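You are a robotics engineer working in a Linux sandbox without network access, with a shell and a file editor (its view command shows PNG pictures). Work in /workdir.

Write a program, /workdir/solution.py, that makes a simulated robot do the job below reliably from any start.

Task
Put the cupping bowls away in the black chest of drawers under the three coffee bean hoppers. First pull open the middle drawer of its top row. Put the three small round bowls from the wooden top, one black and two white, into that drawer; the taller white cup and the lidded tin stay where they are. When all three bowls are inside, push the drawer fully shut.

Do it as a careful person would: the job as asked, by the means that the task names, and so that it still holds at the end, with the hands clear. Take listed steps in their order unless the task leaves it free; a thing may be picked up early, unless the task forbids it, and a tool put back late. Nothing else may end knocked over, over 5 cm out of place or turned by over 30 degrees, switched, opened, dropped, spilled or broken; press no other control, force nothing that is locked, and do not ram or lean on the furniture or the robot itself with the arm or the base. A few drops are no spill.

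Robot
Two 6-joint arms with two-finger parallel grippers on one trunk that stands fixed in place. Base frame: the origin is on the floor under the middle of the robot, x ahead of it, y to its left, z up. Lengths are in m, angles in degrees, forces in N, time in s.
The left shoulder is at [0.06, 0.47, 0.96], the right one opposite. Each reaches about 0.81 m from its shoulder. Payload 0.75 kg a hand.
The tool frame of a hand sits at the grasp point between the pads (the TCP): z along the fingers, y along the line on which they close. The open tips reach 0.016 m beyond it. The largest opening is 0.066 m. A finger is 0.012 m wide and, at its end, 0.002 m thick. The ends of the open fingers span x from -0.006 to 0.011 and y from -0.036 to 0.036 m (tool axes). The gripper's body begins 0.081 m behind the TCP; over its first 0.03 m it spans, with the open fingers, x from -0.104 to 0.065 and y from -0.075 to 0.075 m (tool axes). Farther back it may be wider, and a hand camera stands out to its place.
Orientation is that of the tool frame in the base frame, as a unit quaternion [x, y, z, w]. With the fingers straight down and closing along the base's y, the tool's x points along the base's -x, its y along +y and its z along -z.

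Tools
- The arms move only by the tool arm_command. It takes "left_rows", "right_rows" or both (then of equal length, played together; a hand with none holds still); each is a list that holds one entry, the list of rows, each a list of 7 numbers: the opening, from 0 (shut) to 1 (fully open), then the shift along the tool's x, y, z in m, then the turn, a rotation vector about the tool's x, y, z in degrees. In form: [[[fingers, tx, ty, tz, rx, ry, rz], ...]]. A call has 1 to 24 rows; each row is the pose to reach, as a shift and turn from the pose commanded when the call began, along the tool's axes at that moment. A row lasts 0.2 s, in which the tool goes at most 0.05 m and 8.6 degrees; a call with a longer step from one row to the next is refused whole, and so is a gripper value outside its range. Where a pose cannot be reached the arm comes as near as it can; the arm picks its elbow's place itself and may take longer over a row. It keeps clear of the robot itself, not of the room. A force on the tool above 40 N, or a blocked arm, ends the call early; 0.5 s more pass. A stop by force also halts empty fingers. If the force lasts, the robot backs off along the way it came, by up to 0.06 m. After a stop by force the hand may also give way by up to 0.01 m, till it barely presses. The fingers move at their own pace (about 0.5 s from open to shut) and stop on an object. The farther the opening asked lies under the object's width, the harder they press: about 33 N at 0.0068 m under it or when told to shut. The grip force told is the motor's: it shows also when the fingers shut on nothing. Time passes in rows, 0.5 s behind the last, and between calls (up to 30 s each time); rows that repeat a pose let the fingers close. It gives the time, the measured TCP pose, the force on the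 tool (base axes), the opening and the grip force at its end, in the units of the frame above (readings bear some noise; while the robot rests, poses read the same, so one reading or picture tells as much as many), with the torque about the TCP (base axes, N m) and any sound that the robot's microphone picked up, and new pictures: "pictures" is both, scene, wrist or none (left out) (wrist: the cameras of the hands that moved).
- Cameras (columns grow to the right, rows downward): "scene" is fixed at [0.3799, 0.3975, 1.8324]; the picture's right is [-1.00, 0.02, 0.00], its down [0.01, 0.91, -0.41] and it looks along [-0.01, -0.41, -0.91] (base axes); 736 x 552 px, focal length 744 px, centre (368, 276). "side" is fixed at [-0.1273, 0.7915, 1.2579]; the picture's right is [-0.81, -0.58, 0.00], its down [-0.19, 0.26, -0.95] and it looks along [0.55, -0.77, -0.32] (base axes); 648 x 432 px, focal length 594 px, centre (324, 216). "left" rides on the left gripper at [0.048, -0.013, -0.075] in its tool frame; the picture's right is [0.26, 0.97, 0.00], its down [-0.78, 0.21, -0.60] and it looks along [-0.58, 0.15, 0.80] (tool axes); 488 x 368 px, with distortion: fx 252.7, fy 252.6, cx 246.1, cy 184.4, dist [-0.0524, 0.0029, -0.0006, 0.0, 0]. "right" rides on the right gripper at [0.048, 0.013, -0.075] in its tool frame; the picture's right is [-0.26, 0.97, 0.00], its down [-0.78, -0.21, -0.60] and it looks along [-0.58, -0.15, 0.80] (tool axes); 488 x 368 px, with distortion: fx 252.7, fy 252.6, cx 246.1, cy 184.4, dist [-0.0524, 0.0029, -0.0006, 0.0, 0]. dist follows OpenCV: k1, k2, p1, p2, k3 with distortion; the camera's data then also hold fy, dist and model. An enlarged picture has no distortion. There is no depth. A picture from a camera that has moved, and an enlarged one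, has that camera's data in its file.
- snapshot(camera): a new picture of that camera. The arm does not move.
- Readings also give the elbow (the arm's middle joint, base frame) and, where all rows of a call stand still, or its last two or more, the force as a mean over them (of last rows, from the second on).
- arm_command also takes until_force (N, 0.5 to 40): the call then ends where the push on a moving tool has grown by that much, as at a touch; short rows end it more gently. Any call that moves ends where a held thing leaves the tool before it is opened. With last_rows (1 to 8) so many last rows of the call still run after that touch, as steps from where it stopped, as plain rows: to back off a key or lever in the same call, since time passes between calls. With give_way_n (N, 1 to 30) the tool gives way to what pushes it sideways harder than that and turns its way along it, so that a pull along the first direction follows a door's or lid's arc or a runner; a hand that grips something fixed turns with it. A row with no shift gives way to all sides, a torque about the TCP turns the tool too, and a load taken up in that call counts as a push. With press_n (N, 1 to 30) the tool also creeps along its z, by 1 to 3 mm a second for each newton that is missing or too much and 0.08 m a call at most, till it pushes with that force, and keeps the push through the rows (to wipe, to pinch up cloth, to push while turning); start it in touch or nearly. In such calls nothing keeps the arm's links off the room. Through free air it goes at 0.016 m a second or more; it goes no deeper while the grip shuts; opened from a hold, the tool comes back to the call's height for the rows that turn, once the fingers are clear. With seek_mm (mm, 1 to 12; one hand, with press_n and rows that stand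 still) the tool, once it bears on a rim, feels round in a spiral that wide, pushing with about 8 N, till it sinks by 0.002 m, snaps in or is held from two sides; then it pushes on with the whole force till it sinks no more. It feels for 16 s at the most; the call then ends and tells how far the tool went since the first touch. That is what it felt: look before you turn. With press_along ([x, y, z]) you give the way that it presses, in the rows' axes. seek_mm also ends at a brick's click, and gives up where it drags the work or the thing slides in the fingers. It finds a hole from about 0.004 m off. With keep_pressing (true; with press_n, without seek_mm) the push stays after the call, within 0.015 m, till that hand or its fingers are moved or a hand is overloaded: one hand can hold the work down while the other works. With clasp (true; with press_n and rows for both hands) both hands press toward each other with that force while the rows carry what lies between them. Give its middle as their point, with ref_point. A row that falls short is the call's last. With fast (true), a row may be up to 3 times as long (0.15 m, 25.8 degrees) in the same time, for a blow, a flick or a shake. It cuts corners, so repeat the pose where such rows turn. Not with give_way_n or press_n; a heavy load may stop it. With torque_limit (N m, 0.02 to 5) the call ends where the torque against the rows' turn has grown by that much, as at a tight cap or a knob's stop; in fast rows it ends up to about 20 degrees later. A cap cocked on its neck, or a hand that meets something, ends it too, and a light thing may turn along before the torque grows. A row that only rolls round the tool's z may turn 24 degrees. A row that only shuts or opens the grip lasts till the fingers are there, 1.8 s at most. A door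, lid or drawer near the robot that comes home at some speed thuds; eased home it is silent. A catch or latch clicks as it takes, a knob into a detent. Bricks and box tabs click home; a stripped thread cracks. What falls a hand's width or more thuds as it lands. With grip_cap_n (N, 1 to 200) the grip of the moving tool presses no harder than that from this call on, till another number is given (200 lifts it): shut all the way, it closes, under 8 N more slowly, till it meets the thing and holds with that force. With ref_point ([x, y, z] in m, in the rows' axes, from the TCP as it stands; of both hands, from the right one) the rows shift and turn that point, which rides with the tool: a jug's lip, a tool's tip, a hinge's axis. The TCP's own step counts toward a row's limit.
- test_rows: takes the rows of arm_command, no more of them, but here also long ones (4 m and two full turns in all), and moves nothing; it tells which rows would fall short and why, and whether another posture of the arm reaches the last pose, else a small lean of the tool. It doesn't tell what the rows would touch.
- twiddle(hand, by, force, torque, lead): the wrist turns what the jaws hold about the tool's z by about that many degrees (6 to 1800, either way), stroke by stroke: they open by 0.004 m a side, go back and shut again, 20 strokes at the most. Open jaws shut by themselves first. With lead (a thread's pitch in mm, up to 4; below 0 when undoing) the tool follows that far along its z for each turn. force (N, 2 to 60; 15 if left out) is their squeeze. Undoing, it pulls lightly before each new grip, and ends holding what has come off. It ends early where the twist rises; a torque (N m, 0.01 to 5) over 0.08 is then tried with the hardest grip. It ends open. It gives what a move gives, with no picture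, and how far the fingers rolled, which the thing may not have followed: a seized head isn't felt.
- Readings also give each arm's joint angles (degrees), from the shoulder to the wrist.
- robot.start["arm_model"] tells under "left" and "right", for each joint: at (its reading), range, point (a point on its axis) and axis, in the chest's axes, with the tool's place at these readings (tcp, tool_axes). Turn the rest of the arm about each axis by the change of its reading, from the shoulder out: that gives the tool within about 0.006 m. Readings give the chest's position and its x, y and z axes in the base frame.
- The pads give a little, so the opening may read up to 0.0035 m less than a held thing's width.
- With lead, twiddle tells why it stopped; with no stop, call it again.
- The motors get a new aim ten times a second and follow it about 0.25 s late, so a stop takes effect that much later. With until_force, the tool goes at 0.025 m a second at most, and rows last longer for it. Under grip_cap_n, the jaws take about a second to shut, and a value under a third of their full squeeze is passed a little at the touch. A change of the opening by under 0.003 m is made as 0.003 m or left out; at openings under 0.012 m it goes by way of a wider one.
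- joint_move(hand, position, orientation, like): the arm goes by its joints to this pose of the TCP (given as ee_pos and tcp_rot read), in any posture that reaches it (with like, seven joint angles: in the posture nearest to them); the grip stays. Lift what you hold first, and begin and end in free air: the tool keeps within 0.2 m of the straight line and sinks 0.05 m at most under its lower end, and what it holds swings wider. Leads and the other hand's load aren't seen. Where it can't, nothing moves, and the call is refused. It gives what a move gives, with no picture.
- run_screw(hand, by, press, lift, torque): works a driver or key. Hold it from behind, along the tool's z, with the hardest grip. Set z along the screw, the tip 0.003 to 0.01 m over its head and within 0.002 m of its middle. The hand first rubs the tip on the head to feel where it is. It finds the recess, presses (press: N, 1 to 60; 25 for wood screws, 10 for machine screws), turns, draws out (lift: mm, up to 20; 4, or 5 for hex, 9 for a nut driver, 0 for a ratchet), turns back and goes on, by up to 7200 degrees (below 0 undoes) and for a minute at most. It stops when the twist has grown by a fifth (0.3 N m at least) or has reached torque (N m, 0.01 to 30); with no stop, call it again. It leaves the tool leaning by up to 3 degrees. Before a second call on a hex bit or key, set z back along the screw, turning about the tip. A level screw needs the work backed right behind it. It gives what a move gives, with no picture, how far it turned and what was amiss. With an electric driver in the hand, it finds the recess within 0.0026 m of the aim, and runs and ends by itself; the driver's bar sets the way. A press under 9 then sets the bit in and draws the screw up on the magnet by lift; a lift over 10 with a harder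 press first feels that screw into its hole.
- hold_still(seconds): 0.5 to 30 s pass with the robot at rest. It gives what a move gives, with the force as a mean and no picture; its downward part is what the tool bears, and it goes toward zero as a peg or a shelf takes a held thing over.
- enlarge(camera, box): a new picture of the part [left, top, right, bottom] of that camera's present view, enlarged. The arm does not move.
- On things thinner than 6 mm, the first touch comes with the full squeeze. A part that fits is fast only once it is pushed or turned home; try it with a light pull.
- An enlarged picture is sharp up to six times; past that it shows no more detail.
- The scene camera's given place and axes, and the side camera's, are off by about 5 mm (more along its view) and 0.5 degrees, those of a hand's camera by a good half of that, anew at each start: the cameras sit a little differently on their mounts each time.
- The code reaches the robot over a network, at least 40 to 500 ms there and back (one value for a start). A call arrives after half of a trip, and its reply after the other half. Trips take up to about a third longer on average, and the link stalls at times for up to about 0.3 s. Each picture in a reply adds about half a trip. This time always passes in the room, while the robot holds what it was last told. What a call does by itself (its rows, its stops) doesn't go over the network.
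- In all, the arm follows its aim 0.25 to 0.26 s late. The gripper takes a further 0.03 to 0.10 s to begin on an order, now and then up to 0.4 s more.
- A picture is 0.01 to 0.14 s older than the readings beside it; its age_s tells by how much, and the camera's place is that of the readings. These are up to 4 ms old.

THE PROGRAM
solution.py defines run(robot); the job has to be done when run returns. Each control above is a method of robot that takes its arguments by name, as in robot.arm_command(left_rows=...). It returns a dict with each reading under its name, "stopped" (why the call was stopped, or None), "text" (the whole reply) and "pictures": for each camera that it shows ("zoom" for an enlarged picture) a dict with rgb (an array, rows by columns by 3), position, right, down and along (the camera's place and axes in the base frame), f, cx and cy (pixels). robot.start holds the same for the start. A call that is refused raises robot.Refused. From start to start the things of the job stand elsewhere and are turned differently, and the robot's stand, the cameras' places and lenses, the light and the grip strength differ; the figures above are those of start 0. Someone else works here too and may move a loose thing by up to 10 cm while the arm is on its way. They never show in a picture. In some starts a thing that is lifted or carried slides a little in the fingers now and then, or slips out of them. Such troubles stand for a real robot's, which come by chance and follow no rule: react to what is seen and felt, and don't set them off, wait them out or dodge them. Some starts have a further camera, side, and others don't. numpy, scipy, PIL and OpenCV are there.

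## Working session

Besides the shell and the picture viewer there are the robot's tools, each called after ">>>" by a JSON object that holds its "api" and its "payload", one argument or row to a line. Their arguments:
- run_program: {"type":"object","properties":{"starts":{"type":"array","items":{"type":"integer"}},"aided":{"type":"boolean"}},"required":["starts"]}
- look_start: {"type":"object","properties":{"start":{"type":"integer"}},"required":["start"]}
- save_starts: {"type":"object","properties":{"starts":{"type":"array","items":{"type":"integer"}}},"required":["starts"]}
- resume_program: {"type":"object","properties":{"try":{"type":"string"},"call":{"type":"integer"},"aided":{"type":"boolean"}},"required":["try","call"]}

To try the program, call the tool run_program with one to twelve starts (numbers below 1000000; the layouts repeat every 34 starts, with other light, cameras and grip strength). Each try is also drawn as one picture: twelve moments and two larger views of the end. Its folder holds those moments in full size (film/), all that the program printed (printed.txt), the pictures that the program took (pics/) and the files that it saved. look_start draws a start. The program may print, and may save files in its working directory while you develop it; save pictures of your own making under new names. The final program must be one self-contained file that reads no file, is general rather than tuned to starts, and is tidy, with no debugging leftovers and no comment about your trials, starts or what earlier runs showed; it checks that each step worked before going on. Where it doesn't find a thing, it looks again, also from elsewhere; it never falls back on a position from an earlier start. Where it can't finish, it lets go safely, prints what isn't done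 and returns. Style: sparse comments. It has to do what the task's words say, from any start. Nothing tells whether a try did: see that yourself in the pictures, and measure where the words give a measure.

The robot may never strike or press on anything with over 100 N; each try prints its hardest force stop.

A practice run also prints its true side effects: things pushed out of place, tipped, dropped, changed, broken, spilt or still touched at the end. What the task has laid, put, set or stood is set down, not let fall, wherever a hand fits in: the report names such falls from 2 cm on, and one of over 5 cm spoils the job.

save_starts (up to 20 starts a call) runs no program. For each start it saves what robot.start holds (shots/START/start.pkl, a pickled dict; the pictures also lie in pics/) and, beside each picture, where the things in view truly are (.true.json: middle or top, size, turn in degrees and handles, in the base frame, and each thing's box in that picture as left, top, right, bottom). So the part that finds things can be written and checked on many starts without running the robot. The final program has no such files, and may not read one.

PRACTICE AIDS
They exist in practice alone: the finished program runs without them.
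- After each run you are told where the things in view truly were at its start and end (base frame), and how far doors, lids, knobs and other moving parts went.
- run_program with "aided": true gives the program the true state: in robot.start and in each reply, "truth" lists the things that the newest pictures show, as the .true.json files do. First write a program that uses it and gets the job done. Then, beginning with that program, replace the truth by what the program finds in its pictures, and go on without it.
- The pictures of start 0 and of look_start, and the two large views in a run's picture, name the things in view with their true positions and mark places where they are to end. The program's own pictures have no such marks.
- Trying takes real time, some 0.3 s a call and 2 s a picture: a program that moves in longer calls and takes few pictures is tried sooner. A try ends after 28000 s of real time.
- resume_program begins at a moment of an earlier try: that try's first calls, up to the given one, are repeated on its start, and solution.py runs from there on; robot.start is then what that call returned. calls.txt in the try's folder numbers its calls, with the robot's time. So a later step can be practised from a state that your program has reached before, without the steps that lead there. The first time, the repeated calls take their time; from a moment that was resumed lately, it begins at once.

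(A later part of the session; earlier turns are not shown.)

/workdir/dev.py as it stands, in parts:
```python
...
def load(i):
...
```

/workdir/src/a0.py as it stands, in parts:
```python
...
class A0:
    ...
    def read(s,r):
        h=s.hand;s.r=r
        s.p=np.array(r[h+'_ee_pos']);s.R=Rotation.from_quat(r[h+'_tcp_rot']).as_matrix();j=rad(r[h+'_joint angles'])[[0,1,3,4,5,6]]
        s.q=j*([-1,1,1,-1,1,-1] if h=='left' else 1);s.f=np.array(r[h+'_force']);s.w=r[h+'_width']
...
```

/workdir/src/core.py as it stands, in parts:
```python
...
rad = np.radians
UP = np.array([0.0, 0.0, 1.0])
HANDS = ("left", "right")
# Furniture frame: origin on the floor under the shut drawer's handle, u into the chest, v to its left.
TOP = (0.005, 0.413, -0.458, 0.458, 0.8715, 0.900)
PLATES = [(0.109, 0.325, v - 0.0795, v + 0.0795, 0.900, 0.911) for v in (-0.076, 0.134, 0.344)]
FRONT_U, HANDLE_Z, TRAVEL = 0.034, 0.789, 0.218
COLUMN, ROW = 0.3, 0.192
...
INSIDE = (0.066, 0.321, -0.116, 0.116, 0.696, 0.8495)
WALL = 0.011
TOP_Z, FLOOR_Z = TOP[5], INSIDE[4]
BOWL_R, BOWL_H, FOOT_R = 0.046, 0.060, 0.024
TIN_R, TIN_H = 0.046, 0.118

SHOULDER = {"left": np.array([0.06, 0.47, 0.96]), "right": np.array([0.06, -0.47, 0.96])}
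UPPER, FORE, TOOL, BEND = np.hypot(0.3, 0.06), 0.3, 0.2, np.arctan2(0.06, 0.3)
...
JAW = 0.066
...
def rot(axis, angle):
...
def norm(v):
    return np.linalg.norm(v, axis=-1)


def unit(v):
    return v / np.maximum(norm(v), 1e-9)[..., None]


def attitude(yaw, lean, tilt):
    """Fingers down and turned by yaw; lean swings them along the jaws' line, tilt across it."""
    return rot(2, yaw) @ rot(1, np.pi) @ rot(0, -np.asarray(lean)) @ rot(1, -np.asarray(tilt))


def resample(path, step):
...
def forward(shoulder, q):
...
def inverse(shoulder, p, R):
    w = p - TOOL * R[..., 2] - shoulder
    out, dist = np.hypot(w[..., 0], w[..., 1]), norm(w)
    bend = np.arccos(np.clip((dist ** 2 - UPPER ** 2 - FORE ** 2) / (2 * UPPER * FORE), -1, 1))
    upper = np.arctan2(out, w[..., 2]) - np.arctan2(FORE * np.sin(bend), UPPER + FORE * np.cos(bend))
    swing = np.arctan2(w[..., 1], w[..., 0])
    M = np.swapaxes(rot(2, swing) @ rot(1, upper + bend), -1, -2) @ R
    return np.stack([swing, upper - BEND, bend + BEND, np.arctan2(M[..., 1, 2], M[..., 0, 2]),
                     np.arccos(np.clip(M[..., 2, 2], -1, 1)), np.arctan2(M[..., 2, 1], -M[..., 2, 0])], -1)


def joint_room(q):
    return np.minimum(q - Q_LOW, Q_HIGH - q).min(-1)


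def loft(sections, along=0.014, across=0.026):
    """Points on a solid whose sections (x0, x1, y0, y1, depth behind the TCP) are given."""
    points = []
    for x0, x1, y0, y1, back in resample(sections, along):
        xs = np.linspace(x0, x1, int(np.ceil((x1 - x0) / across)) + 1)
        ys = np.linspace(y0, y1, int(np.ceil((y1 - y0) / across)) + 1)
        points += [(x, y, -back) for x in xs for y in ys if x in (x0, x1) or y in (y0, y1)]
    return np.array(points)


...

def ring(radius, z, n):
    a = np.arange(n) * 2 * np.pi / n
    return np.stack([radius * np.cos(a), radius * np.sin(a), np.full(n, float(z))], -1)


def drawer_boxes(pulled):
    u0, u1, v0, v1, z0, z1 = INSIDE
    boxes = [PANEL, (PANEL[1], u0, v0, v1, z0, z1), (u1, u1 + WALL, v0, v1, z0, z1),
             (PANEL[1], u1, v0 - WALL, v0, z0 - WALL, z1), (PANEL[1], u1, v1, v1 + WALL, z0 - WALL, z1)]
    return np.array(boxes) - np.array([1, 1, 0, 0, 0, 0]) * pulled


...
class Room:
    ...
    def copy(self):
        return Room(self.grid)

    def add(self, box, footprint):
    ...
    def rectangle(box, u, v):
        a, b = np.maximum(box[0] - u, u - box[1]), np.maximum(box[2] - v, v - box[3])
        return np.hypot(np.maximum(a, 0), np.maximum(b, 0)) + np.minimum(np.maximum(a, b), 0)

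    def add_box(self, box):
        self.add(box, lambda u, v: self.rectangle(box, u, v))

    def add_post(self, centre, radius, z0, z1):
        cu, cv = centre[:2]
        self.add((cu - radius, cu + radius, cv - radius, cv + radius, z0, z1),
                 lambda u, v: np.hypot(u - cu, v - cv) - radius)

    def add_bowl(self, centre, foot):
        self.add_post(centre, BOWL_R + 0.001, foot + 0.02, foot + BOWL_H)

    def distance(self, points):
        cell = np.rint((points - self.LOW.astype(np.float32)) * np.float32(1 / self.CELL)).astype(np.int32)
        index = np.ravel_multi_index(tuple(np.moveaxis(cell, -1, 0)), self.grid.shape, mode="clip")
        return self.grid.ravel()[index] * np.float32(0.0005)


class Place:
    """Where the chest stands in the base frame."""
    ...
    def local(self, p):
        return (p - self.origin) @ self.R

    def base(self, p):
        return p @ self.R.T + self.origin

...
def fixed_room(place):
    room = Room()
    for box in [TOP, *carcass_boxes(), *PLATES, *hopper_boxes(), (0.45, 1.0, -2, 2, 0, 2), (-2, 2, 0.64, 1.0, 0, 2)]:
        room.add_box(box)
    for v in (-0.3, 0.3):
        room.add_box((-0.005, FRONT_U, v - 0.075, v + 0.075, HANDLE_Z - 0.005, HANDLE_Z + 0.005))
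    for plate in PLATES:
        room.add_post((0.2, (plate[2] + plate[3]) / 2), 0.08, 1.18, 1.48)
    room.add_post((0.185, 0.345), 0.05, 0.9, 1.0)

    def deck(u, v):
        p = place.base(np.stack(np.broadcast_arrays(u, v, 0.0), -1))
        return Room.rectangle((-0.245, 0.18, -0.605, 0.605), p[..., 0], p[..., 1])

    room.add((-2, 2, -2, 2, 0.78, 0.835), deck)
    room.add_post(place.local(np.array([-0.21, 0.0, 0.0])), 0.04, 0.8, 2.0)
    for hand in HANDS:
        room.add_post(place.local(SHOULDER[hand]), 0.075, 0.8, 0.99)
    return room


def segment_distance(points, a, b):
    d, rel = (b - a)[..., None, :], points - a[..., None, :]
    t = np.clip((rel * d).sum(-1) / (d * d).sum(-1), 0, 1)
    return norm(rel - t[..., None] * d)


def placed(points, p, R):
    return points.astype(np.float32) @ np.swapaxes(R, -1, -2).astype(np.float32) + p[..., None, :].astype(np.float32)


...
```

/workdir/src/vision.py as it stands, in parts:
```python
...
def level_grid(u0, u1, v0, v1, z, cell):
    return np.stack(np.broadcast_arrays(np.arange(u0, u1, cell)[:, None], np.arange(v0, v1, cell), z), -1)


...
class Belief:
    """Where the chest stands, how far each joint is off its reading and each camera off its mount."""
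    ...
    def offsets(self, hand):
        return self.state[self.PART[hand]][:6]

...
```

```bash
cd /workdir; python3 - <<'E'
s=open('src/core.py').read()
s=s.replace("TOP = (0.005, 0.413,","TOP = (0.0035, 0.412,").replace("(0.109, 0.325, v - 0.0795, v + 0.0795, 0.900, 0.911) for v in (-0.076, 0.134, 0.344)","(0.1078, 0.3235, v - 0.0793, v + 0.0793, 0.900, 0.911) for v in (-0.077, 0.133, 0.343)")
s=s.replace("WALL = 0.011","WALL = 0.0105").replace("TIN_R, TIN_H = 0.046, 0.118","TIN_R, LID_Z, KNOB_Z = 0.047, 1.018, 1.04")
s=s.replace('''    bend = np.arccos(np.clip((dist ** 2 - UPPER ** 2 - FORE ** 2) / (2 * UPPER * FORE), -1, 1))
''','''    cosine = (dist ** 2 - UPPER ** 2 - FORE ** 2) / (2 * UPPER * FORE)
    bend = np.arccos(np.clip(cosine, -1, 1)) - np.maximum(cosine - 1, 0)
''')
a=s.index("def loft");b=s.index("def ring")
s=s[:a]+'''def loft(sections, along=0.012, across=0.07):
    """Points on a solid whose sections (x0, x1, y0, y1, depth behind the TCP) are given."""
    points = []
    for x0, x1, y0, y1, back in resample(sections, along):
        xs = np.linspace(x0, x1, int(np.ceil((x1 - x0) / across)) + 1)
        ys = np.linspace(y0, y1, int(np.ceil((y1 - y0) / across)) + 1)
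        points += [(x, y, -back) for x in xs for y in ys if x in (x0, x1) or y in (y0, y1)]
    return np.array(points)


FINGER = loft([(-0.005, 0.008, 0.0, 0.002, -0.016), (-0.017, 0.018, 0.003, 0.018, 0.02),
               (-0.028, 0.028, 0.005, 0.026, 0.05), (-0.02, 0.02, 0.006, 0.026, 0.074)])
RAIL = loft([(-0.018, 0.018, -0.075, 0.075, 0.076), (-0.019, 0.019, -0.075, 0.075, 0.099)], 0.03, 0.013)
MOTOR = loft([(-0.034, 0.034, -0.014, 0.014, 0.097), (-0.04, 0.022, -0.023, 0.023, 0.11),
              (-0.04, 0.022, -0.023, 0.023, 0.135), (-0.03, 0.03, -0.026, 0.026, 0.145),
              (-0.026, 0.026, -0.026, 0.026, 0.22)], 0.013)
BLOCK = loft([(-0.106, -0.104, -0.023, 0.023, 0.10), (-0.114, -0.062, -0.024, 0.024, 0.12),
              (-0.075, -0.062, -0.022, 0.022, 0.141)], 0.015, 0.018)
LENS = loft([(0.052, 0.056, 0.008, 0.02, 0.072), (0.044, 0.065, 0.003, 0.024, 0.083),
             (0.048, 0.055, 0.005, 0.02, 0.094)])


def fingers(opening, part=FINGER):
    one = part + [0, opening * JAW / 2, 0]
    return np.vstack([one, one * [1, -1, 1]])


def body(hand):
    return np.vstack([RAIL, MOTOR, BLOCK, LENS * [1, -1 if hand == "left" else 1, 1]])


'''+s[b:]
s=s.replace('''def drawer_boxes(pulled):''','''BOWL = np.vstack([ring(BOWL_R + 0.001, 0, 24), ring(BOWL_R, -0.015, 16), ring(0.043, -0.03, 16),
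                  ring(0.036, -0.046, 12), ring(FOOT_R, -BOWL_H, 12)])


def handle_box(v):
    return -0.005, FRONT_U, v - 0.075, v + 0.075, HANDLE_Z - 0.005, HANDLE_Z + 0.005


def drawer_boxes(pulled):''')
s=s.replace('''    for v in (-0.3, 0.3):
        room.add_box((-0.005, FRONT_U, v - 0.075, v + 0.075, HANDLE_Z - 0.005, HANDLE_Z + 0.005))
''','''    for v in (-COLUMN, COLUMN):
        room.add_box(handle_box(v))
''')
s=s.replace("Room.rectangle((-0.245, 0.18, -0.605, 0.605)","Room.rectangle((-0.25, 0.188, -0.613, 0.613)").replace("room.add((-2, 2, -2, 2, 0.78, 0.835), deck)","room.add((-2, 2, -2, 2, 0.77, 0.845), deck)")
s=s.replace('''        self.add_post(centre, BOWL_R + 0.001, foot + 0.02, foot + BOWL_H)
''','''        self.add_post(centre, BOWL_R + 0.001, foot + 0.025, foot + BOWL_H)
        self.add_post(centre, 0.038, foot, foot + 0.025)
''')
open('src/core.py','w').write(s)
E
cat > src/plan.py <<'E'


# ---------------------------------------------------------------- planning

LEAN, PINCH_R, PINCH_DEPTH = rad(11), 0.043, 0.003
WIDE, AJAR = 0.6, 0.3
TILTS = rad(np.arange(-48, 49, 8))
Plan = namedtuple("Plan", "worth gap path detail")


class Grip:
    """A bowl pinched at its rim: on which side of the jaws it hangs, and how the hand is tilted along the rim."""

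    def __init__(self, side, tilt):
        self.side, self.tilt = side, tilt
        self.R = np.swapaxes(attitude(0, side * LEAN, tilt), -1, -2)
        self.p = self.R @ [0, side * PINCH_R, PINCH_DEPTH]

    @property
    def points(self):
        return placed(BOWL, self.p, self.R)


class Arm:
    """Joint readings of one arm against the true poses of its hand in the furniture frame."""

    def __init__(self, hand, belief):
        self.hand, self.belief, self.shoulder, self.body = hand, belief, SHOULDER[hand], body(hand)

    def pose(self, q):
        place = self.belief.place
        p, R = forward(self.shoulder, q + self.belief.offsets(self.hand))[:2]
        return place.local(p), place.R.T @ R

    def joints(self, p, R):
        place = self.belief.place
        return inverse(self.shoulder, place.base(p), place.R @ R) - self.belief.offsets(self.hand)

    def skeleton(self, q):
        joints = forward(self.shoulder, q + self.belief.offsets(self.hand))[2:]
        return [self.belief.place.local(x) for x in (self.shoulder + 0 * joints[0], *joints)]

    def shape(self, opening):
        return np.vstack([self.body, fingers(opening)])

    def clearance(self, room, q, points, pose=None):
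        p, R = pose or self.pose(q)
        shoulder, elbow, wrist = self.skeleton(q)
        t = np.linspace(0, 1, 9)[:, None]
        links = elbow[..., None, :] + np.concatenate([t * (wrist - elbow)[..., None, :],
                                                      t[2::2] * 0.55 * (shoulder - elbow)[..., None, :]], -2)
        ends = placed(np.array([(-0.11, 0, -0.115), (-0.07, 0, -0.14), (0, 0.07, -0.09), (0, -0.07, -0.09)]), p, R)
        return np.minimum.reduce([room.distance(placed(points, p, R)).min(-1), room.distance(links).min(-1) - 0.025,
                                  segment_distance(ends, elbow, wrist).min(-1) - 0.035,
                                  segment_distance(ends, shoulder, elbow).min(-1) - 0.06])

    def judge(self, room, p, R, points):
        """Clearance at each pose, with the joints' room to move counted as a distance too."""
        q = self.joints(p, R)
        gap = np.minimum(self.clearance(room, q, points, (p, R)), 0.012 + 0.15 * joint_room(q))
        return np.where(joint_room(q) < 0, np.minimum(gap, 0.3 * joint_room(q)), gap), q


def soft_min(gaps, softness=0.004):
    least = gaps.min(-1)
    return least - softness * np.log(np.exp((least[..., None] - gaps) / softness).sum(-1))


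def jumps(q):
    return np.maximum(np.abs(np.diff(q, axis=-2)).max((-1, -2)) - 0.7, 0) * 0.1


def between(keys, counts):
    parts = [keys[..., :1, :]]
    for k, count in enumerate(counts):
        t = np.arange(1, count + 1)[:, None] / count
        parts.append(keys[..., k:k + 1, :] * (1 - t) + keys[..., k + 1:k + 2, :] * t)
    return np.concatenate(parts, -2)


def evolve(worth, bounds, rng, size=80, rounds=50, seed=None, calm=None):
    """Differential evolution; the parameters from index calm on start near the middle of their range."""
    low, high = np.array(bounds, float).T
    herd = rng.uniform(-1, 1, (size * 8, len(low)))
    if calm:
        herd[:, calm:] *= rng.uniform(0, 0.6, (len(herd), 1))
    herd = (low + high) / 2 + herd * (high - low) / 2
    if seed is not None:
        herd[:size] = np.clip(seed + (high - low) * rng.normal(0, 0.05, (size, len(low))), low, high)
        herd[0] = np.clip(seed, low, high)
    values = np.concatenate([worth(part) for part in np.split(herd, 8)])
    best = np.argsort(-values)[:size]
    herd, values = herd[best], values[best]
    for _ in range(rounds):
        leaders = herd[np.argsort(-values)[rng.integers(size // 5, size=size)]]
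        a, b = herd[rng.integers(size, size=(2, size))]
        trial = herd + rng.uniform(0.3, 0.9, (size, 1)) * (leaders - herd + a - b)
        trial = np.clip(np.where(rng.random(herd.shape) < 0.85, trial, herd), low, high)
        tried = worth(trial)
        better = tried > values
        herd[better], values[better] = trial[better], tried[better]
    return herd[np.argmax(values)]


def best_plan(build, bounds, rng, **options):
    x = evolve(lambda herd: build(herd)[0], bounds, rng, **options)
    worth, gap, path = build(x[None])
    return Plan(float(worth[0]), float(gap[0]), path[0], x)


def both_ways(limit):
    return -limit, limit


def pick_poses(at, side, yaw, lean, tilt):
    """The hand above the rim, and on it."""
    yaw, lean, tilt = np.broadcast_arrays(yaw, lean, tilt)
    R = attitude(yaw, side * (LEAN + lean), tilt)
    p = np.r_[at, TOP_Z + BOWL_H - PINCH_DEPTH] - side * PINCH_R * rot(2, yaw)[..., 1]
    back = unit(UP - R[..., 2])
    return p[..., None, :] + np.array([0.065, 0.033, 0.0])[:, None] * back[..., None, :], R[..., None, :, :]


def pick_choices(arm, room, at, side, tilts=TILTS):
    """The best way to the rim for each tilt; the room must not hold this bowl."""
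    tilt, yaw, lean = np.meshgrid(tilts, rad(np.arange(0, 360, 9)), rad([-14, -7, 0, 7, 14]), indexing="ij")
    tilt, yaw, lean = (x.reshape(len(tilts), -1) for x in (tilt, yaw, lean))
    p, R = pick_poses(at, side, yaw, lean, tilt)
    R = np.broadcast_to(R, p.shape + (3,))
    q = arm.joints(p, R)
    gap = 0.3 * joint_room(q).min(-1)
    usable = gap > 0
    gap[usable] = arm.judge(room, p[usable], R[usable], arm.shape(WIDE))[0].min(-1)
    worth = np.minimum(gap, 0.024) + 0.05 * gap - 0.08 * lean ** 2 - 0.004 * tilt ** 2 - jumps(q)
    return [Plan(worth[k, n], gap[k, n], q[k, n], (side, yaw[k, n], lean[k, n], tilt[k, n]))
            for k, n in enumerate(worth.argmax(1))]


def spare_room(at, stowed, to_come):
    """The gap that a bowl at this place leaves to the places where later bowls go in easily."""
    corners = np.array([(-0.092, 0.057), (-0.092, -0.057)])
    if to_come == 0:
        return np.full(len(at), 0.05)
    if to_come == 2:
        return norm(at[:, None] - corners).min(-1) - 2 * BOWL_R
    easy = level_grid(-0.094, -0.05, -0.058, 0.06, 0, 0.0145).reshape(-1, 3)[:, :2]
    gaps = norm(at[:, None] - easy)
    for other in stowed:
        gaps = np.minimum(gaps, norm(easy - other))
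    return gaps.max(-1) - 2 * BOWL_R


def resting(at, level, grip, R):
    """Where the TCP is when the held bowl, in that attitude, touches down over the given place."""
    middle = (R @ grip.p[..., None])[..., 0]
    lowest = (grip.points * R[..., None, 2, :]).sum(-1).min(-1)
    return np.c_[at - middle[:, :2], level - lowest]


def stow_plan(arm, room, side, stowed, to_come, rng, picks=None, grip=None, seed=None, yaws=(-4.0, 4.0)):
    """A way down into the drawer, given from the floor up: either for a held bowl or together with its grip."""
    shape = arm.shape(AJAR)

    def build(x):
        held = grip or Grip(side, x[:, 3])
        angles = np.c_[x[:, 2], side * LEAN + x[:, 4], held.tilt + x[:, 5]]
        first = np.c_[resting(x[:, :2], FLOOR_Z, held, attitude(*angles.T)), angles]
        aside = (rot(2, x[:, 2]) @ np.c_[x[:, 6:8], 0 * x[:, 0] + 0.024][..., None])[..., 0]
        second = first + np.c_[aside, x[:, 8:11]]
        third = second + x[:, 11:17]
        last = third + np.c_[x[:, 17:19], np.zeros((len(x), 3)), x[:, 19]]
        last[:, 2] = TOP_Z + BOWL_H + 0.032
        way = between(np.stack([first, second, third, last], 1), (2, 5, 5))
        p, R = way[..., :3], attitude(*np.moveaxis(way[..., 3:], -1, 0))
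        hand, q = arm.judge(room, p, R, shape)
        bowl = room.distance(placed(held.points[..., None, :, :], p, R)).min(-1)
        gaps = np.c_[hand, bowl + 0.005]
        more = [spare_room(x[:, :2], stowed, to_come) + 0.002]
        if picks:
            more.append(np.interp(held.tilt, TILTS, [pick.worth for pick in picks]) - 0.004)
        strain = 0.05 * (x[:, 4:6] ** 2).sum(1) + 0.004 * (np.diff(way[:, [0, 2, 7, 12], 3:], axis=1) ** 2).sum((1, 2))
        return soft_min(np.c_[gaps, np.transpose(more)]) - strain - jumps(q), np.c_[gaps, np.transpose(more) + 0.004].min(1), q

    bounds = [(-0.105, 0.05), both_ways(0.068), yaws, TILTS[[0, -1]], both_ways(0.2), both_ways(0.2),
              both_ways(0.025), both_ways(0.006), both_ways(0.2), both_ways(0.15), both_ways(0.2),
              both_ways(0.07), both_ways(0.05), (0.03, 0.09), both_ways(0.8), both_ways(0.3), both_ways(0.4),
              both_ways(0.05), both_ways(0.06), both_ways(0.3)]
    return best_plan(build, bounds, rng, seed=seed, calm=4, rounds=70)
E
cat > t5.py <<'E'
from lib import *
def setup(i):
    s,h,yaw,b,th=load(i);rng=np.random.default_rng(0);T=Place(h[0],h[1],yaw);B=Belief(T,rng)
    tb=list(T.local(np.array(b))[:,:2]);hand=min(HANDS,key=lambda k:norm(SHOULDER[k]-h))
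    room=fixed_room(T)
    for x in drawer_boxes(TRAVEL): room.add_box(x)
    return s,T,B,tb,Arm(hand,B),room,rng
if __name__=='__main__':
  for i in map(int,sys.argv[1:]):
    s,T,B,tb,arm,room,rng=setup(i);stowed=[]
    print(i,arm.hand,T.local(arm.shoulder).round(2))
    for n in (2,1,0):
        P=[]
        for side in (1,-1):
          for y0 in (-np.pi,-np.pi/2,0,np.pi/2):
            t=time.time();p=stow_plan(arm,room,side,stowed,n,rng,yaws=(y0-.3,y0+np.pi/2+.3));x=p.detail;P.append(p)
            print('  ',n,side,'w %.1f gap %.1f'%(p.worth*1e3,p.gap*1e3),(x[:2]*1e3).round(),np.degrees(x[2:6]).round(),(x[6:8]*1e3).round(),np.degrees(x[8:11]).round(),(x[11:14]*1e3).round(),np.degrees(x[14:17]).round(),'%.1fs'%(time.time()-t))
        p=max(P,key=lambda p:p.worth);stowed.append(p.detail[:2]);room.add_bowl(p.detail[:2],FLOOR_Z)
E
(python3 t5.py 2 > /tmp/a.txt & python3 t5.py 5 > /tmp/b.txt; wait); cat /tmp/a.txt /tmp/b.txt
```

```text
2 right [-0.26 -0.42  0.96]
   2 1 w 1.5 gap 6.5 [-13.   0.] [-126.    0.    1.    0.] [25. -3.] [-11.   3.   5.] [-39.   1.  58.] [ -9. -11.   3.] 1.1s
   2 1 w 9.9 gap 14.0 [ 9. -4.] [-44.  43.  -6.  -0.] [0. 4.] [10. -5.  1.] [-43.  20.  63.] [  9. -12. -16.] 1.1s
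   2 1 w 6.7 gap 9.0 [18. 17.] [-16.  48.  -9.   0.] [-17.   0.] [ 1.  1. -6.] [-52.   7.  90.] [  1.  -4. -13.] 1.1s
   2 1 w -2.9 gap 1.5 [ -4. -20.] [197.  -4.  -1.  -1.] [24.  0.] [ 7.  3. -1.] [-70.  -8.  89.] [ 3.  5. -3.] 1.1s
   2 -1 w -0.6 gap 3.5 [-2. 17.] [-197.   -6.    2.   -1.] [24.  3.] [-5. -2.  3.] [-67.   4.  86.] [-6. -6. -1.] 1.1s
   2 -1 w 6.4 gap 9.0 [ 17. -21.] [12. 47. 10.  1.] [-15.   2.] [-6.  2. -6.] [-47. -19.  82.] [ -9.   3. -14.] 1.1s
   2 -1 w 8.6 gap 14.0 [ 7. -4.] [45. 43.  6. -1.] [-7. -3.] [-11.   3.  -6.] [-20.   8.  61.] [-18.   5. -11.] 1.1s
   2 -1 w 1.1 gap 6.5 [-13.   0.] [130.  -1.   0.   1.] [25.  6.] [ 4. -1.  2.] [-34.  -2.  84.] [ 1.  2. 12.] 1.2s
   1 1 w 12.1 gap 20.5 [-90. -54.] [-160.   21.   -4.    0.] [-2. -3.] [ 1.  1. -0.] [ 3.  4. 83.] [  8.   4. -11.] 1.1s
   1 1 w -2.1 gap 3.5 [-52.  68.] [ 0. 31. -2. -2.] [ 2. -3.] [ 5.  1. -4.] [ 11. -16.  59.] [ 5.  2. -3.] 1.0s
   1 1 w 0.1 gap 4.5 [-74.  63.] [31. 32. -9. -1.] [-2. -2.] [ 4.  6. -7.] [ -1. -18.  38.] [-5.  2. -5.] 1.1s
   1 1 w 12.4 gap 21.0 [-89. -54.] [192.  18.  -5.   1.] [3. 0.] [ 3.  2. -5.] [ 8. 13. 90.] [  5.   1. -14.] 1.1s
   1 -1 w 13.3 gap 21.0 [-89.  54.] [-195.   18.    5.    0.] [-2.  1.] [-5. -2. -0.] [  0. -10.  89.] [-7.  2. -4.] 1.1s
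   1 -1 w 2.4 gap 6.5 [-78. -59.] [-24.  29.   5.  -1.] [ 1. -0.] [-7.  2. -1.] [ 5. 21. 73.] [-1. -1. -6.] 1.1s
   1 -1 w 0.8 gap 5.0 [-70. -64.] [-17.  32.   8.  -3.] [-0.  2.] [-11.  -4.  -3.] [18. 20. 76.] [ 3. -3.  0.] 1.1s
   1 -1 w 13.7 gap 21.0 [-87.  53.] [160.  19.   4.   2.] [-4.  3.] [ 2. -2. -2.] [  5. -13.  85.] [ -5.  -3. -10.] 1.0s
   0 1 w 5.2 gap 11.5 [-79. -62.] [-197.    8.   -9.   -0.] [16. -3.] [ 6. -2. -8.] [ 9. 14. 60.] [-8. -2. -7.] 1.0s
   0 1 w -6.7 gap -1.0 [-80. -36.] [-29.   6.  -9.  -1.] [-4.  5.] [-6. -6. -2.] [24. 34. 86.] [-5.  2.  2.] 1.1s
   0 1 w -8.2 gap -4.0 [-82. -43.] [ 0. 12. -4. -0.] [-0.  6.] [-0. -8. -1.] [11. 25. 82.] [-2. -4. -3.] 1.1s
   0 1 w 5.0 gap 9.5 [-98. -62.] [197.  11.  -6.   2.] [-13.  -2.] [ 3.  2. -3.] [ 1. 17. 66.] [ 8. -1.  1.] 1.0s
   0 -1 w -4.3 gap 2.0 [-104.  -34.] [-180.    4.   11.   -1.] [-7. -2.] [2. 7. 0.] [20.  7. 77.] [-2.  3. -2.] 1.0s
   0 -1 w 2.0 gap 5.0 [-77. -62.] [-27.  29.   5.   2.] [-4.  2.] [-5. -3. -2.] [ 5. 14. 69.] [ 0. -2. -4.] 1.1s
   0 -1 w 0.9 gap 5.0 [-68. -64.] [-17.  29.   8.   0.] [-2.  2.] [-11.  -4.  -3.] [ 9. 19. 67.] [-3. -2. -5.] 1.1s
   0 -1 w -4.4 gap 2.0 [-104.  -34.] [180.  -1.  11.   0.] [-10.   1.] [-1.  7. -0.] [ 9. 14. 70.] [3. 2. 1.] 1.1s
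5 right [-0.06 -0.62  0.96]
   2 1 w -3.5 gap 1.5 [  0. -36.] [-94. -21.   3.  -0.] [7. 0.] [-6.  2. -0.] [-54.   5.  90.] [  0. -11.  -1.] 1.1s
   2 1 w 0.1 gap 3.0 [ 7. 33.] [ 17.  48. -10.  -2.] [-19.   5.] [ 2. -5. -6.] [-56. -20.  84.] [ 5.  2. -5.] 1.2s
   2 1 w -0.3 gap 3.0 [ 3. 25.] [13. 43. -9. -1.] [-8.  6.] [-0. -1. -8.] [-56. -41.  70.] [ 1. -1. -4.] 1.1s
   2 1 w -18.3 gap -13.5 [-19.   2.] [79. 28. -1.  0.] [-23.   4.] [-0. -7. -4.] [-70.  16.  89.] [-0. -8.  0.] 1.1s
   2 -1 w -0.9 gap 3.5 [-1. 20.] [-197.   -6.    2.   -1.] [24.  2.] [-6. -4.  2.] [-61. -22.  79.] [ 5. -2. -3.] 1.1s
   2 -1 w -19.2 gap -13.5 [-32.  -0.] [-93. -22.   0.  -1.] [-2. -3.] [ 2.  2. -0.] [-65. -22.  89.] [11. 11.  4.] 1.1s
   2 -1 w 8.6 gap 14.0 [ 9. -4.] [47. 45.  6. -2.] [-4. -1.] [-11.   4.  -2.] [-49.  -5.  82.] [  8.  10. -14.] 1.0s
   2 -1 w 0.3 gap 3.5 [-13.   0.] [130.   7.  -2.  -2.] [24.  2.] [ 2. -2.  0.] [-26. -16.  66.] [5. 7. 2.] 1.1s
   1 1 w -1.7 gap 3.0 [-83. -66.] [-161.   -4.  -11.   -3.] [-7. -4.] [-0. -7.  7.] [-7.  5. 87.] [  0. -14.  -6.] 1.1s
   1 1 w -1.2 gap 5.0 [-88.  59.] [-33. -29.  -2.  -2.] [-3. -2.] [-3. -3. -6.] [-3.  9. 64.] [-20.   1.   1.] 1.1s
   1 1 w 1.1 gap 5.0 [-85.  54.] [52. 36. -4. -0.] [1. 0.] [ 1.  3. -0.] [ -5. -25.  64.] [-8.  3.  6.] 1.1s
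   1 1 w -1.3 gap 7.0 [-103.   40.] [73. 23. -3.  4.] [ 6. -1.] [-10.  -1.   5.] [ -3. -19.  83.] [-11.  -6.  13.] 1.1s
   1 -1 w 11.9 gap 18.0 [-91.  53.] [-197.   20.    0.    4.] [-4. -1.] [-3. -0. -4.] [  3. -21.  87.] [-5. -3. -5.] 1.1s
   1 -1 w -2.4 gap 4.5 [-100.  -33.] [-107.  -10.    5.   -0.] [-1. -4.] [-11.   8.  -7.] [-1. 10. 78.] [-10.  11.  -2.] 1.1s
   1 -1 w -7.0 gap -1.0 [-49. -68.] [94. 12. 11. -0.] [1. 3.] [-2.  7. -4.] [-16.  26.  83.] [1. 5. 3.] 1.0s
   1 -1 w 12.7 gap 20.3 [-88.  53.] [155.  24.   2.   1.] [-4.  1.] [ 4. -0. -1.] [  8. -13.  68.] [-7. -3. -5.] 1.0s
   0 1 w -2.1 gap 3.0 [-62. -68.] [-145.   -1.  -11.    2.] [ 2. -5.] [-0. -5.  2.] [-2. 21. 75.] [-4. -6. -6.] 1.0s
   0 1 w -7.9 gap -4.0 [-75. -37.] [-36.  -3.  -4.   2.] [-4.  4.] [ 2. -3.  3.] [ 9. 20. 76.] [ 4.  2. -0.] 1.1s
   0 1 w -8.5 gap -4.0 [-104.  -37.] [47. 14. -6.  2.] [6. 1.] [ 2. -7. -2.] [ 3. 40. 72.] [-6.  5. -0.] 1.1s
   0 1 w -4.8 gap 1.5 [-104.  -43.] [75. -4. -7. -2.] [-5.  2.] [-10.  -8.   9.] [ -1. -12.  86.] [-9. -8.  9.] 1.0s
   0 -1 w -5.8 gap -1.0 [-85. -34.] [-181.   -1.    8.    1.] [-2.  1.] [ 1.  9. -2.] [ 6. 10. 89.] [ 4. -3.  6.] 1.1s
   0 -1 w -10.3 gap -3.0 [-101.  -46.] [-88. -13.  -1.   0.] [1. 5.] [-2. -1. -2.] [-64.  -8.  32.] [  5. -10.  -7.] 1.1s
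   0 -1 w -9.2 gap -5.0 [-69. -65.] [90.  1.  5.  0.] [12.  0.] [ 0.  0. -0.] [22.  3. 90.] [ 5.  3. -3.] 1.1s
   0 -1 w -5.5 gap 2.0 [-96. -36.] [179.  -6.  11.   1.] [ 3. -1.] [-2.  6. -1.] [41. -3. 88.] [-4.  2.  8.] 1.1s
```

```bash
cd /workdir; python3 - <<'E'
s=open('src/plan.py').read()
a=s.index("def evolve");b=s.index("def both_ways")
s=s[:a]+'''class Search:
    """Differential evolution over build(parameters) -> worth, gap, joint path.

    The parameters from index calm on begin near the middle of their range."""
    SIZE = 70

    def __init__(self, build, bounds, rng, calm=None, seed=None):
        self.build, self.rng = build, rng
        self.low, self.high = np.array(bounds, float).T
        herd = rng.uniform(-1, 1, (6 * self.SIZE, len(bounds)))
        if calm:
            herd[:, calm:] *= rng.uniform(0, 0.6, (len(herd), 1))
        herd = (self.low + self.high) / 2 + herd * (self.high - self.low) / 2
        if seed is not None:
            near = rng.normal(0, 0.05, (self.SIZE, len(bounds))) * np.linspace(0, 1, self.SIZE)[:, None] ** 0.5
            herd[:self.SIZE] = np.clip(seed + near * (self.high - self.low), self.low, self.high)
        values = np.concatenate([build(part)[0] for part in np.split(herd, 6)])
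        best = np.argsort(-values)[:self.SIZE]
        self.herd, self.values = herd[best], values[best]

    def run(self, rounds):
        herd, values, rng, size = self.herd, self.values, self.rng, self.SIZE
        for _ in range(rounds):
            leaders = herd[np.argsort(-values)[rng.integers(size // 5, size=size)]]
            a, b = herd[rng.integers(size, size=(2, size))]
            trial = herd + rng.uniform(0.3, 0.9, (size, 1)) * (leaders - herd + a - b)
            trial = np.clip(np.where(rng.random(herd.shape) < 0.85, trial, herd), self.low, self.high)
            tried = self.build(trial)[0]
            better = tried > values
            herd[better], values[better] = trial[better], tried[better]
        best = herd[np.argmax(values)].copy()
        worth, gap, path = self.build(best[None])
        return Plan(float(worth[0]), float(gap[0]), path[0], best)


def best_of(plans):
    return max(plans, key=lambda plan: plan.worth)


def race(searches, rounds=(20, 25, 45)):
    """Runs the searches side by side, dropping the worse half at each stage."""
    for count in rounds:
        ranked = sorted(((search.run(count), search) for search in searches), key=lambda pair: -pair[0].worth)
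        searches = [search for _, search in ranked[:(len(ranked) + 1) // 2]]
    return ranked[0][0]


'''+s[b:]
a=s.index("def spare_room")
s=s[:a]+'''CORNERS = np.array([(-0.092, 0.057), (-0.092, -0.057)])


def spare_room(at, stowed, to_come):
    """The gap that a bowl at this place leaves to the places where later bowls go in easily."""
    if to_come == 0:
        return np.full(len(at), 0.05)
    if to_come == 2:
        return norm(at[:, None] - CORNERS).min(-1) - 2 * BOWL_R
    easy = level_grid(-0.094, -0.05, -0.058, 0.06, 0, 0.0145).reshape(-1, 3)[:, :2]
    gaps = norm(at[:, None] - easy) - 0.008
    for other in stowed:
        gaps = np.minimum(gaps, norm(easy - other) + 0.006)
    return gaps.max(-1) - 2 * BOWL_R


def resting(at, level, grip, R):
    """Where the TCP is when the held bowl, in that attitude, touches down with its foot at the given place."""
    foot = (R @ (grip.p - BOWL_H * grip.R[..., 2])[..., None])[..., 0]
    lowest = (grip.points * R[..., None, 2, :]).sum(-1).min(-1)
    return np.c_[at - foot[:, :2], level - lowest]


def stow_search(arm, room, stowed, to_come, rng, side, yaws, picks=None, grip=None, seed=None, half=0):
    """A way out of the drawer from the floor up, for a held bowl or together with the grip to take."""
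    shape, ajar = arm.shape(0.08), fingers(AJAR, FINGER[FINGER[:, 2] > -0.03])

    def build(x):
        side, at, yaw, tilt, tip, aside, first_turn, rise, leave = np.split(x, [1, 3, 4, 5, 7, 9, 12, 18], axis=1)
        held = grip or Grip(side[0, 0], tilt[:, 0])
        angles = np.c_[yaw, side * LEAN + tip[:, :1], held.tilt + tip[:, 1]]
        first = np.c_[resting(at, FLOOR_Z, held, attitude(*angles.T)), angles]
        second = first + np.c_[(rot(2, yaw[:, 0])[:, :2, :2] @ aside[..., None])[..., 0], 0 * yaw + 0.024, first_turn]
        third = second + rise
        last = third + np.insert(leave, 2, TOP_Z + BOWL_H + 0.015 - third[:, 2], axis=1)
        keys = np.stack([first, second, third, last], 1)
        way = between(keys, (2, 5, 5))
        p, R = way[..., :3], attitude(*np.moveaxis(way[..., 3:], -1, 0))
        hand, q = arm.judge(room, p, R, shape)
        gaps = np.c_[hand, room.distance(placed(held.points[..., None, :, :], p, R)).min(-1) + 0.005,
                     room.distance(placed(ajar, p[:, :3], R[:, :3])).min(-1) + 0.007,
                     room.distance(np.c_[at, 0 * yaw + FLOOR_Z + BOWL_H - 0.01]) - BOWL_R + 0.005,
                     spare_room(at, stowed, to_come) + 0.004]
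        if picks:
            gaps = np.c_[gaps, np.interp(held.tilt, TILTS, [pick.worth for pick in picks]) - 0.002]
        strain = 0.03 * (tip ** 2).sum(1) + 0.004 * (np.diff(keys[..., 3:], axis=1) ** 2).sum((1, 2))
        return soft_min(gaps) - strain - jumps(q), gaps.min(1), q

    bounds = [(side, side), (-0.105, 0.05), (-0.068 * (half <= 0), 0.068 * (half >= 0)), yaws, TILTS[[0, -1]]]
    bounds += map(both_ways, [0.36, 0.25, 0.025, 0.006, 0.2, 0.15, 0.2, 0.07, 0.05])
    bounds += [(0.03, 0.09), *map(both_ways, [0.8, 0.3, 0.4, 0.05, 0.06, 0.6, 0.35, 0.35])]
    return Search(build, bounds, rng, calm=5, seed=seed)


QUARTERS = [(yaw - 0.9, yaw + 0.9) for yaw in rad([45, 135, 225, 315])]


def stow_plan(arm, room, stowed, to_come, rng, picks=None, grip=None, half=0):
    sides = [grip.side] if grip else [1, -1]
    return race([stow_search(arm, room, stowed, to_come, rng, side, yaws, picks and picks[side], grip, half=half)
                 for side in sides for yaws in QUARTERS])
'''
open('src/plan.py','w').write(s)
s=open('t5.py').read()
s=s[:s.index("if __name__")]+'''def pr(n,p,t):
    x=p.detail;print('  ',n,int(x[0]),'w %.1f gap %.1f'%(p.worth*1e3,p.gap*1e3),(x[1:3]*1e3).round(),np.degrees(x[3:7]).round(),(x[7:9]*1e3).round(),np.degrees(x[9:12]).round(),(x[12:15]*1e3).round(),np.degrees(x[15:18]).round(),np.degrees(x[20:]).round(),'%.1fs'%(time.time()-t),flush=True)
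if __name__=='__main__':
  for i in map(int,sys.argv[1:]):
    s,T,B,tb,arm,room,rng=setup(i)
    print(i,arm.hand,T.local(arm.shoulder).round(2))
    t=time.time();p=stow_plan(arm,room,[],2,rng);pr(2,p,t);a=p.detail[1:3];room.add_bowl(a,FLOOR_Z)
    for half in (1,-1):
        t=time.time();p=stow_plan(arm,room,[a],1,rng,half=half);pr(1,p,t);b=p.detail[1:3];r2=room.copy();r2.add_bowl(b,FLOOR_Z)
        t=time.time();p=stow_plan(arm,r2,[a,b],0,rng);pr(0,p,t)
'''
open('t5.py','w').write(s)
E
(python3 t5.py 2 0 1 29 > /tmp/a.txt & python3 t5.py 5 20 13 3 > /tmp/b.txt; wait); cat /tmp/a.txt /tmp/b.txt
```

```text
2 right [-0.26 -0.42  0.96]
   2 1 w 9.5 gap 14.0 [7. 1.] [315.  39.  -5.   4.] [-7.  2.] [11. -6. -5.] [-31. -28.  64.] [  9.  -3. -13.] [ 6. -4. -2.] 5.0s
   1 -1 w 11.6 gap 18.0 [-94.  57.] [156.  22.   1.   3.] [-7.  4.] [ 3. -0. -4.] [  8. -11.  89.] [-6. -4. -8.] [-2. -0.  0.] 5.0s
   0 1 w 8.7 gap 16.0 [-86. -50.] [183.   8.  -9.   3.] [12. -6.] [ 6. -2. -8.] [14. 19. 90.] [ 0.  1. -8.] [-2. -5.  0.] 5.0s
   1 1 w 10.9 gap 17.7 [-91. -55.] [201.  19.  -3.   3.] [-2. -5.] [ 1.  1. -3.] [ 2.  9. 84.] [  7.   2. -11.] [-0.  1.  0.] 5.1s
   0 -1 w 7.5 gap 16.0 [-87.  50.] [180.  12.  10.  -1.] [3. 2.] [-2. -2. -8.] [ 10. -28.  75.] [-3.  1. -6.] [-2.  1.  0.] 5.0s
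0 left [-0.38  0.24  0.96]
   2 -1 w 9.0 gap 13.5 [ 2. -1.] [362.  46.  15.   2.] [-7. -5.] [  3.   2. -10.] [-55.   7.  90.] [-4.  0. -8.] [-0.  1. -3.] 4.1s
   1 -1 w 10.4 gap 18.0 [-94.  58.] [159.  18.  -0.   5.] [-1.  4.] [-0.  1. -3.] [ 6. -6. 88.] [ -6.  -5. -12.] [ 2.  1. -0.] 4.2s
   0 1 w 8.5 gap 16.0 [-94. -47.] [204.  18. -11.  -1.] [-5. -4.] [-1.  5.  5.] [ 8. 14. 83.] [ 5.  2. -5.] [-0. -2. -1.] 4.1s
   1 1 w 10.8 gap 18.0 [-94. -56.] [203.  21.  -2.   2.] [-3. -2.] [-1.  2. -1.] [ 7.  9. 90.] [ 6.  1. -3.] [ 4. -0.  1.] 4.0s
   0 -1 w 7.3 gap 16.0 [-93.  50.] [180.  11.   9.   1.] [4. 0.] [  1.   1. -10.] [ 12. -18.  90.] [-3. -2. -4.] [ 2.  2. -1.] 4.1s
1 left [-0.21  0.3   0.96]
   2 -1 w 10.3 gap 14.0 [3. 0.] [44. 45.  6. -1.] [-2.  2.] [-11.   3.  -5.] [-56.  25.  89.] [  4.   0. -12.] [ 0.  2. -0.] 4.3s
   1 -1 w 10.3 gap 18.0 [-94.  55.] [158.  22.   2.   2.] [-5.  1.] [ 2.  0. -3.] [ 0. -5. 68.] [-8. -5. -6.] [ 2. -1.  0.] 4.1s
   0 1 w 8.2 gap 16.0 [-91. -50.] [210.  22. -11.   0.] [-3. -6.] [-3. -0. -1.] [ 5. 11. 67.] [ 6.  2. -4.] [-0.  0. -1.] 4.2s
   1 1 w 10.8 gap 18.0 [-94. -55.] [203.  21.  -2.   3.] [-3. -3.] [-1. -1. -1.] [ 7.  9. 72.] [ 5.  5. -2.] [ 1. -2. -4.] 4.3s
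   0 -1 w 7.3 gap 15.0 [-89.  50.] [176.   6.  10.   3.] [7. 5.] [-7. -4. -4.] [  1. -23.  83.] [-5. -6. -3.] [-1. -3. -1.] 4.3s
29 left [-0.48  0.13  0.96]
   2 -1 w 10.2 gap 14.0 [ 5. -1.] [44. 45.  6. -1.] [-2.  0.] [-11.   5.  -3.] [-55.   7.  89.] [  1.   6. -12.] [3. 2. 1.] 4.2s
   1 -1 w 9.7 gap 17.0 [-94.  54.] [171.  18.   2.   3.] [-0.  2.] [-1. -5. -8.] [  4. -13.  85.] [ -3.  -3. -14.] [ 2. -1. -0.] 4.4s
   0 1 w 7.4 gap 15.0 [-93. -50.] [210.  21. -11.   1.] [-5. -3.] [-4. -3. -3.] [ 5. 13. 72.] [3. 4. 2.] [ 1. -1.  4.] 4.3s
   1 1 w 10.5 gap 18.0 [-91. -55.] [200.  22.  -1.   1.] [-2. -2.] [ 1. -1. -0.] [ 7. 10. 66.] [ 5.  4. -2.] [1. 2. 2.] 4.3s
   0 -1 w 7.2 gap 15.5 [-89.  52.] [206.  11.   8.  -1.] [ 6. -0.] [-3.  3. -8.] [ 11. -13.  61.] [ -1.   4. -13.] [-2. -2.  3.] 4.0s
5 right [-0.06 -0.62  0.96]
   2 -1 w 7.9 gap 14.0 [  9. -12.] [46. 39.  4.  4.] [-3.  4.] [-10.   8.  -3.] [-48. -20.  75.] [ 10.   8. -15.] [4. 8. 5.] 3.8s
   1 -1 w 11.4 gap 17.9 [-90.  55.] [156.  20.  -0.   4.] [-5.  1.] [ 0.  3. -2.] [  1. -14.  61.] [-6. -2. -2.] [-5. -1.  6.] 3.9s
   0 -1 w -1.2 gap 5.5 [-94. -60.] [183.  -5.  20.   2.] [ 0. -2.] [-5.  4.  1.] [14. -0. 85.] [-1. -4. -3.] [ 1. -6.  1.] 3.9s
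   1 1 w 6.1 gap 14.0 [-89. -51.] [153.  11. -10.  -1.] [-1. -3.] [-3. -6. -8.] [ 5.  9. 64.] [ 1. -9. -2.] [ 2.  0. -0.] 3.9s
   0 -1 w 6.0 gap 11.0 [-92.  53.] [144.  27.   9.   1.] [-9. -0.] [ 4. -5. -1.] [ -2. -31.  82.] [-1. -1. -1.] [-1.  3.  2.] 4.1s
20 right [-0.21 -0.47  0.96]
   2 1 w 8.9 gap 13.5 [2. 1.] [ -3.  45. -15.   2.] [-8.  3.] [-2.  1. -8.] [-46.   4.  67.] [  3.  -3. -13.] [-0. -6.  2.] 4.1s
   1 -1 w 10.8 gap 18.0 [-94.  55.] [157.  21.   2.   2.] [-4.  2.] [ 1. -2. -1.] [ 5. -7. 76.] [-8. -0. -1.] [ 1.  2. -1.] 4.1s
   0 1 w 7.3 gap 15.0 [-90. -50.] [185.   7.  -9.   3.] [ 7. -2.] [ 3. -3. -6.] [ 8. 18. 83.] [ 3. -2. -7.] [ 1.  0. -2.] 4.3s
   1 1 w 10.1 gap 17.3 [-91. -55.] [202.  23.  -2.   1.] [-2.  0.] [-2.  1. -3.] [ 4. 14. 86.] [  8.   1. -10.] [ 1. -3.  1.] 4.3s
   0 -1 w 7.8 gap 15.0 [-94.  50.] [152.  24.  10.  -2.] [-5.  4.] [1. 0. 0.] [  6. -11.  66.] [-5. -2. -2.] [-1. -2.  2.] 4.1s
13 right [-0.26 -0.52  0.96]
   2 1 w 9.0 gap 13.5 [7. 5.] [ -5.  41. -14.   6.] [-1.  4.] [ 2.  0. -5.] [-58.  10.  81.] [  3.   4. -15.] [ 5.  1. -3.] 4.0s
   1 -1 w 11.0 gap 18.0 [-94.  56.] [157.  21.   1.   4.] [-4.  3.] [ 1. -0. -1.] [  6. -10.  69.] [-7. -0. -2.] [-4. -0.  2.] 4.1s
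   0 1 w 8.5 gap 16.0 [-83. -50.] [182.  11. -10.   2.] [10. -5.] [ 3. -4. -9.] [ 9. 14. 85.] [ 3. -2. -8.] [-2. -1.  3.] 4.2s
   1 1 w 9.8 gap 16.4 [-94. -54.] [197.  11.  -5.   6.] [-6. -5.] [-4.  1. -7.] [ 2.  6. 70.] [  1.  -0. -14.] [-4. -5. -1.] 4.2s
   0 -1 w 7.0 gap 13.0 [-91.  53.] [157.   9.  11.   1.] [-7.  5.] [ 2. -6.  2.] [  4. -28.  85.] [-0.  1. -8.] [ 3. -4.  1.] 4.3s
3 left [-0.42  0.28  0.96]
   2 -1 w 9.9 gap 14.0 [3. 0.] [44. 44.  7.  1.] [-9. -2.] [-11.   4.  -8.] [-53. -15.  77.] [-1.  3. -9.] [0. 1. 2.] 4.5s
   1 -1 w 10.1 gap 17.5 [-90.  55.] [162.  23.   1.  -0.] [-1.  2.] [-1. -2. -3.] [  7. -10.  74.] [ -1.  -7. -13.] [ 2.  3. -0.] 4.4s
   0 1 w 7.8 gap 16.0 [-93. -50.] [205.  16. -12.   1.] [-1. -4.] [ 0. -0.  3.] [10. 25. 89.] [ 7.  1. -3.] [ 1. -4. -1.] 4.3s
   1 1 w 10.5 gap 18.0 [-94. -56.] [201.  21.  -2.   3.] [-2. -0.] [-1. -0. -1.] [ 6. 13. 66.] [ 8.  4. -2.] [-2. -3.  2.] 4.2s
   0 -1 w 7.5 gap 16.0 [-91.  50.] [182.  12.   9.   0.] [2. 5.] [ -0.  -1. -11.] [  9. -13.  72.] [-5. -2. -3.] [-2. -2.  2.] 4.3s
```

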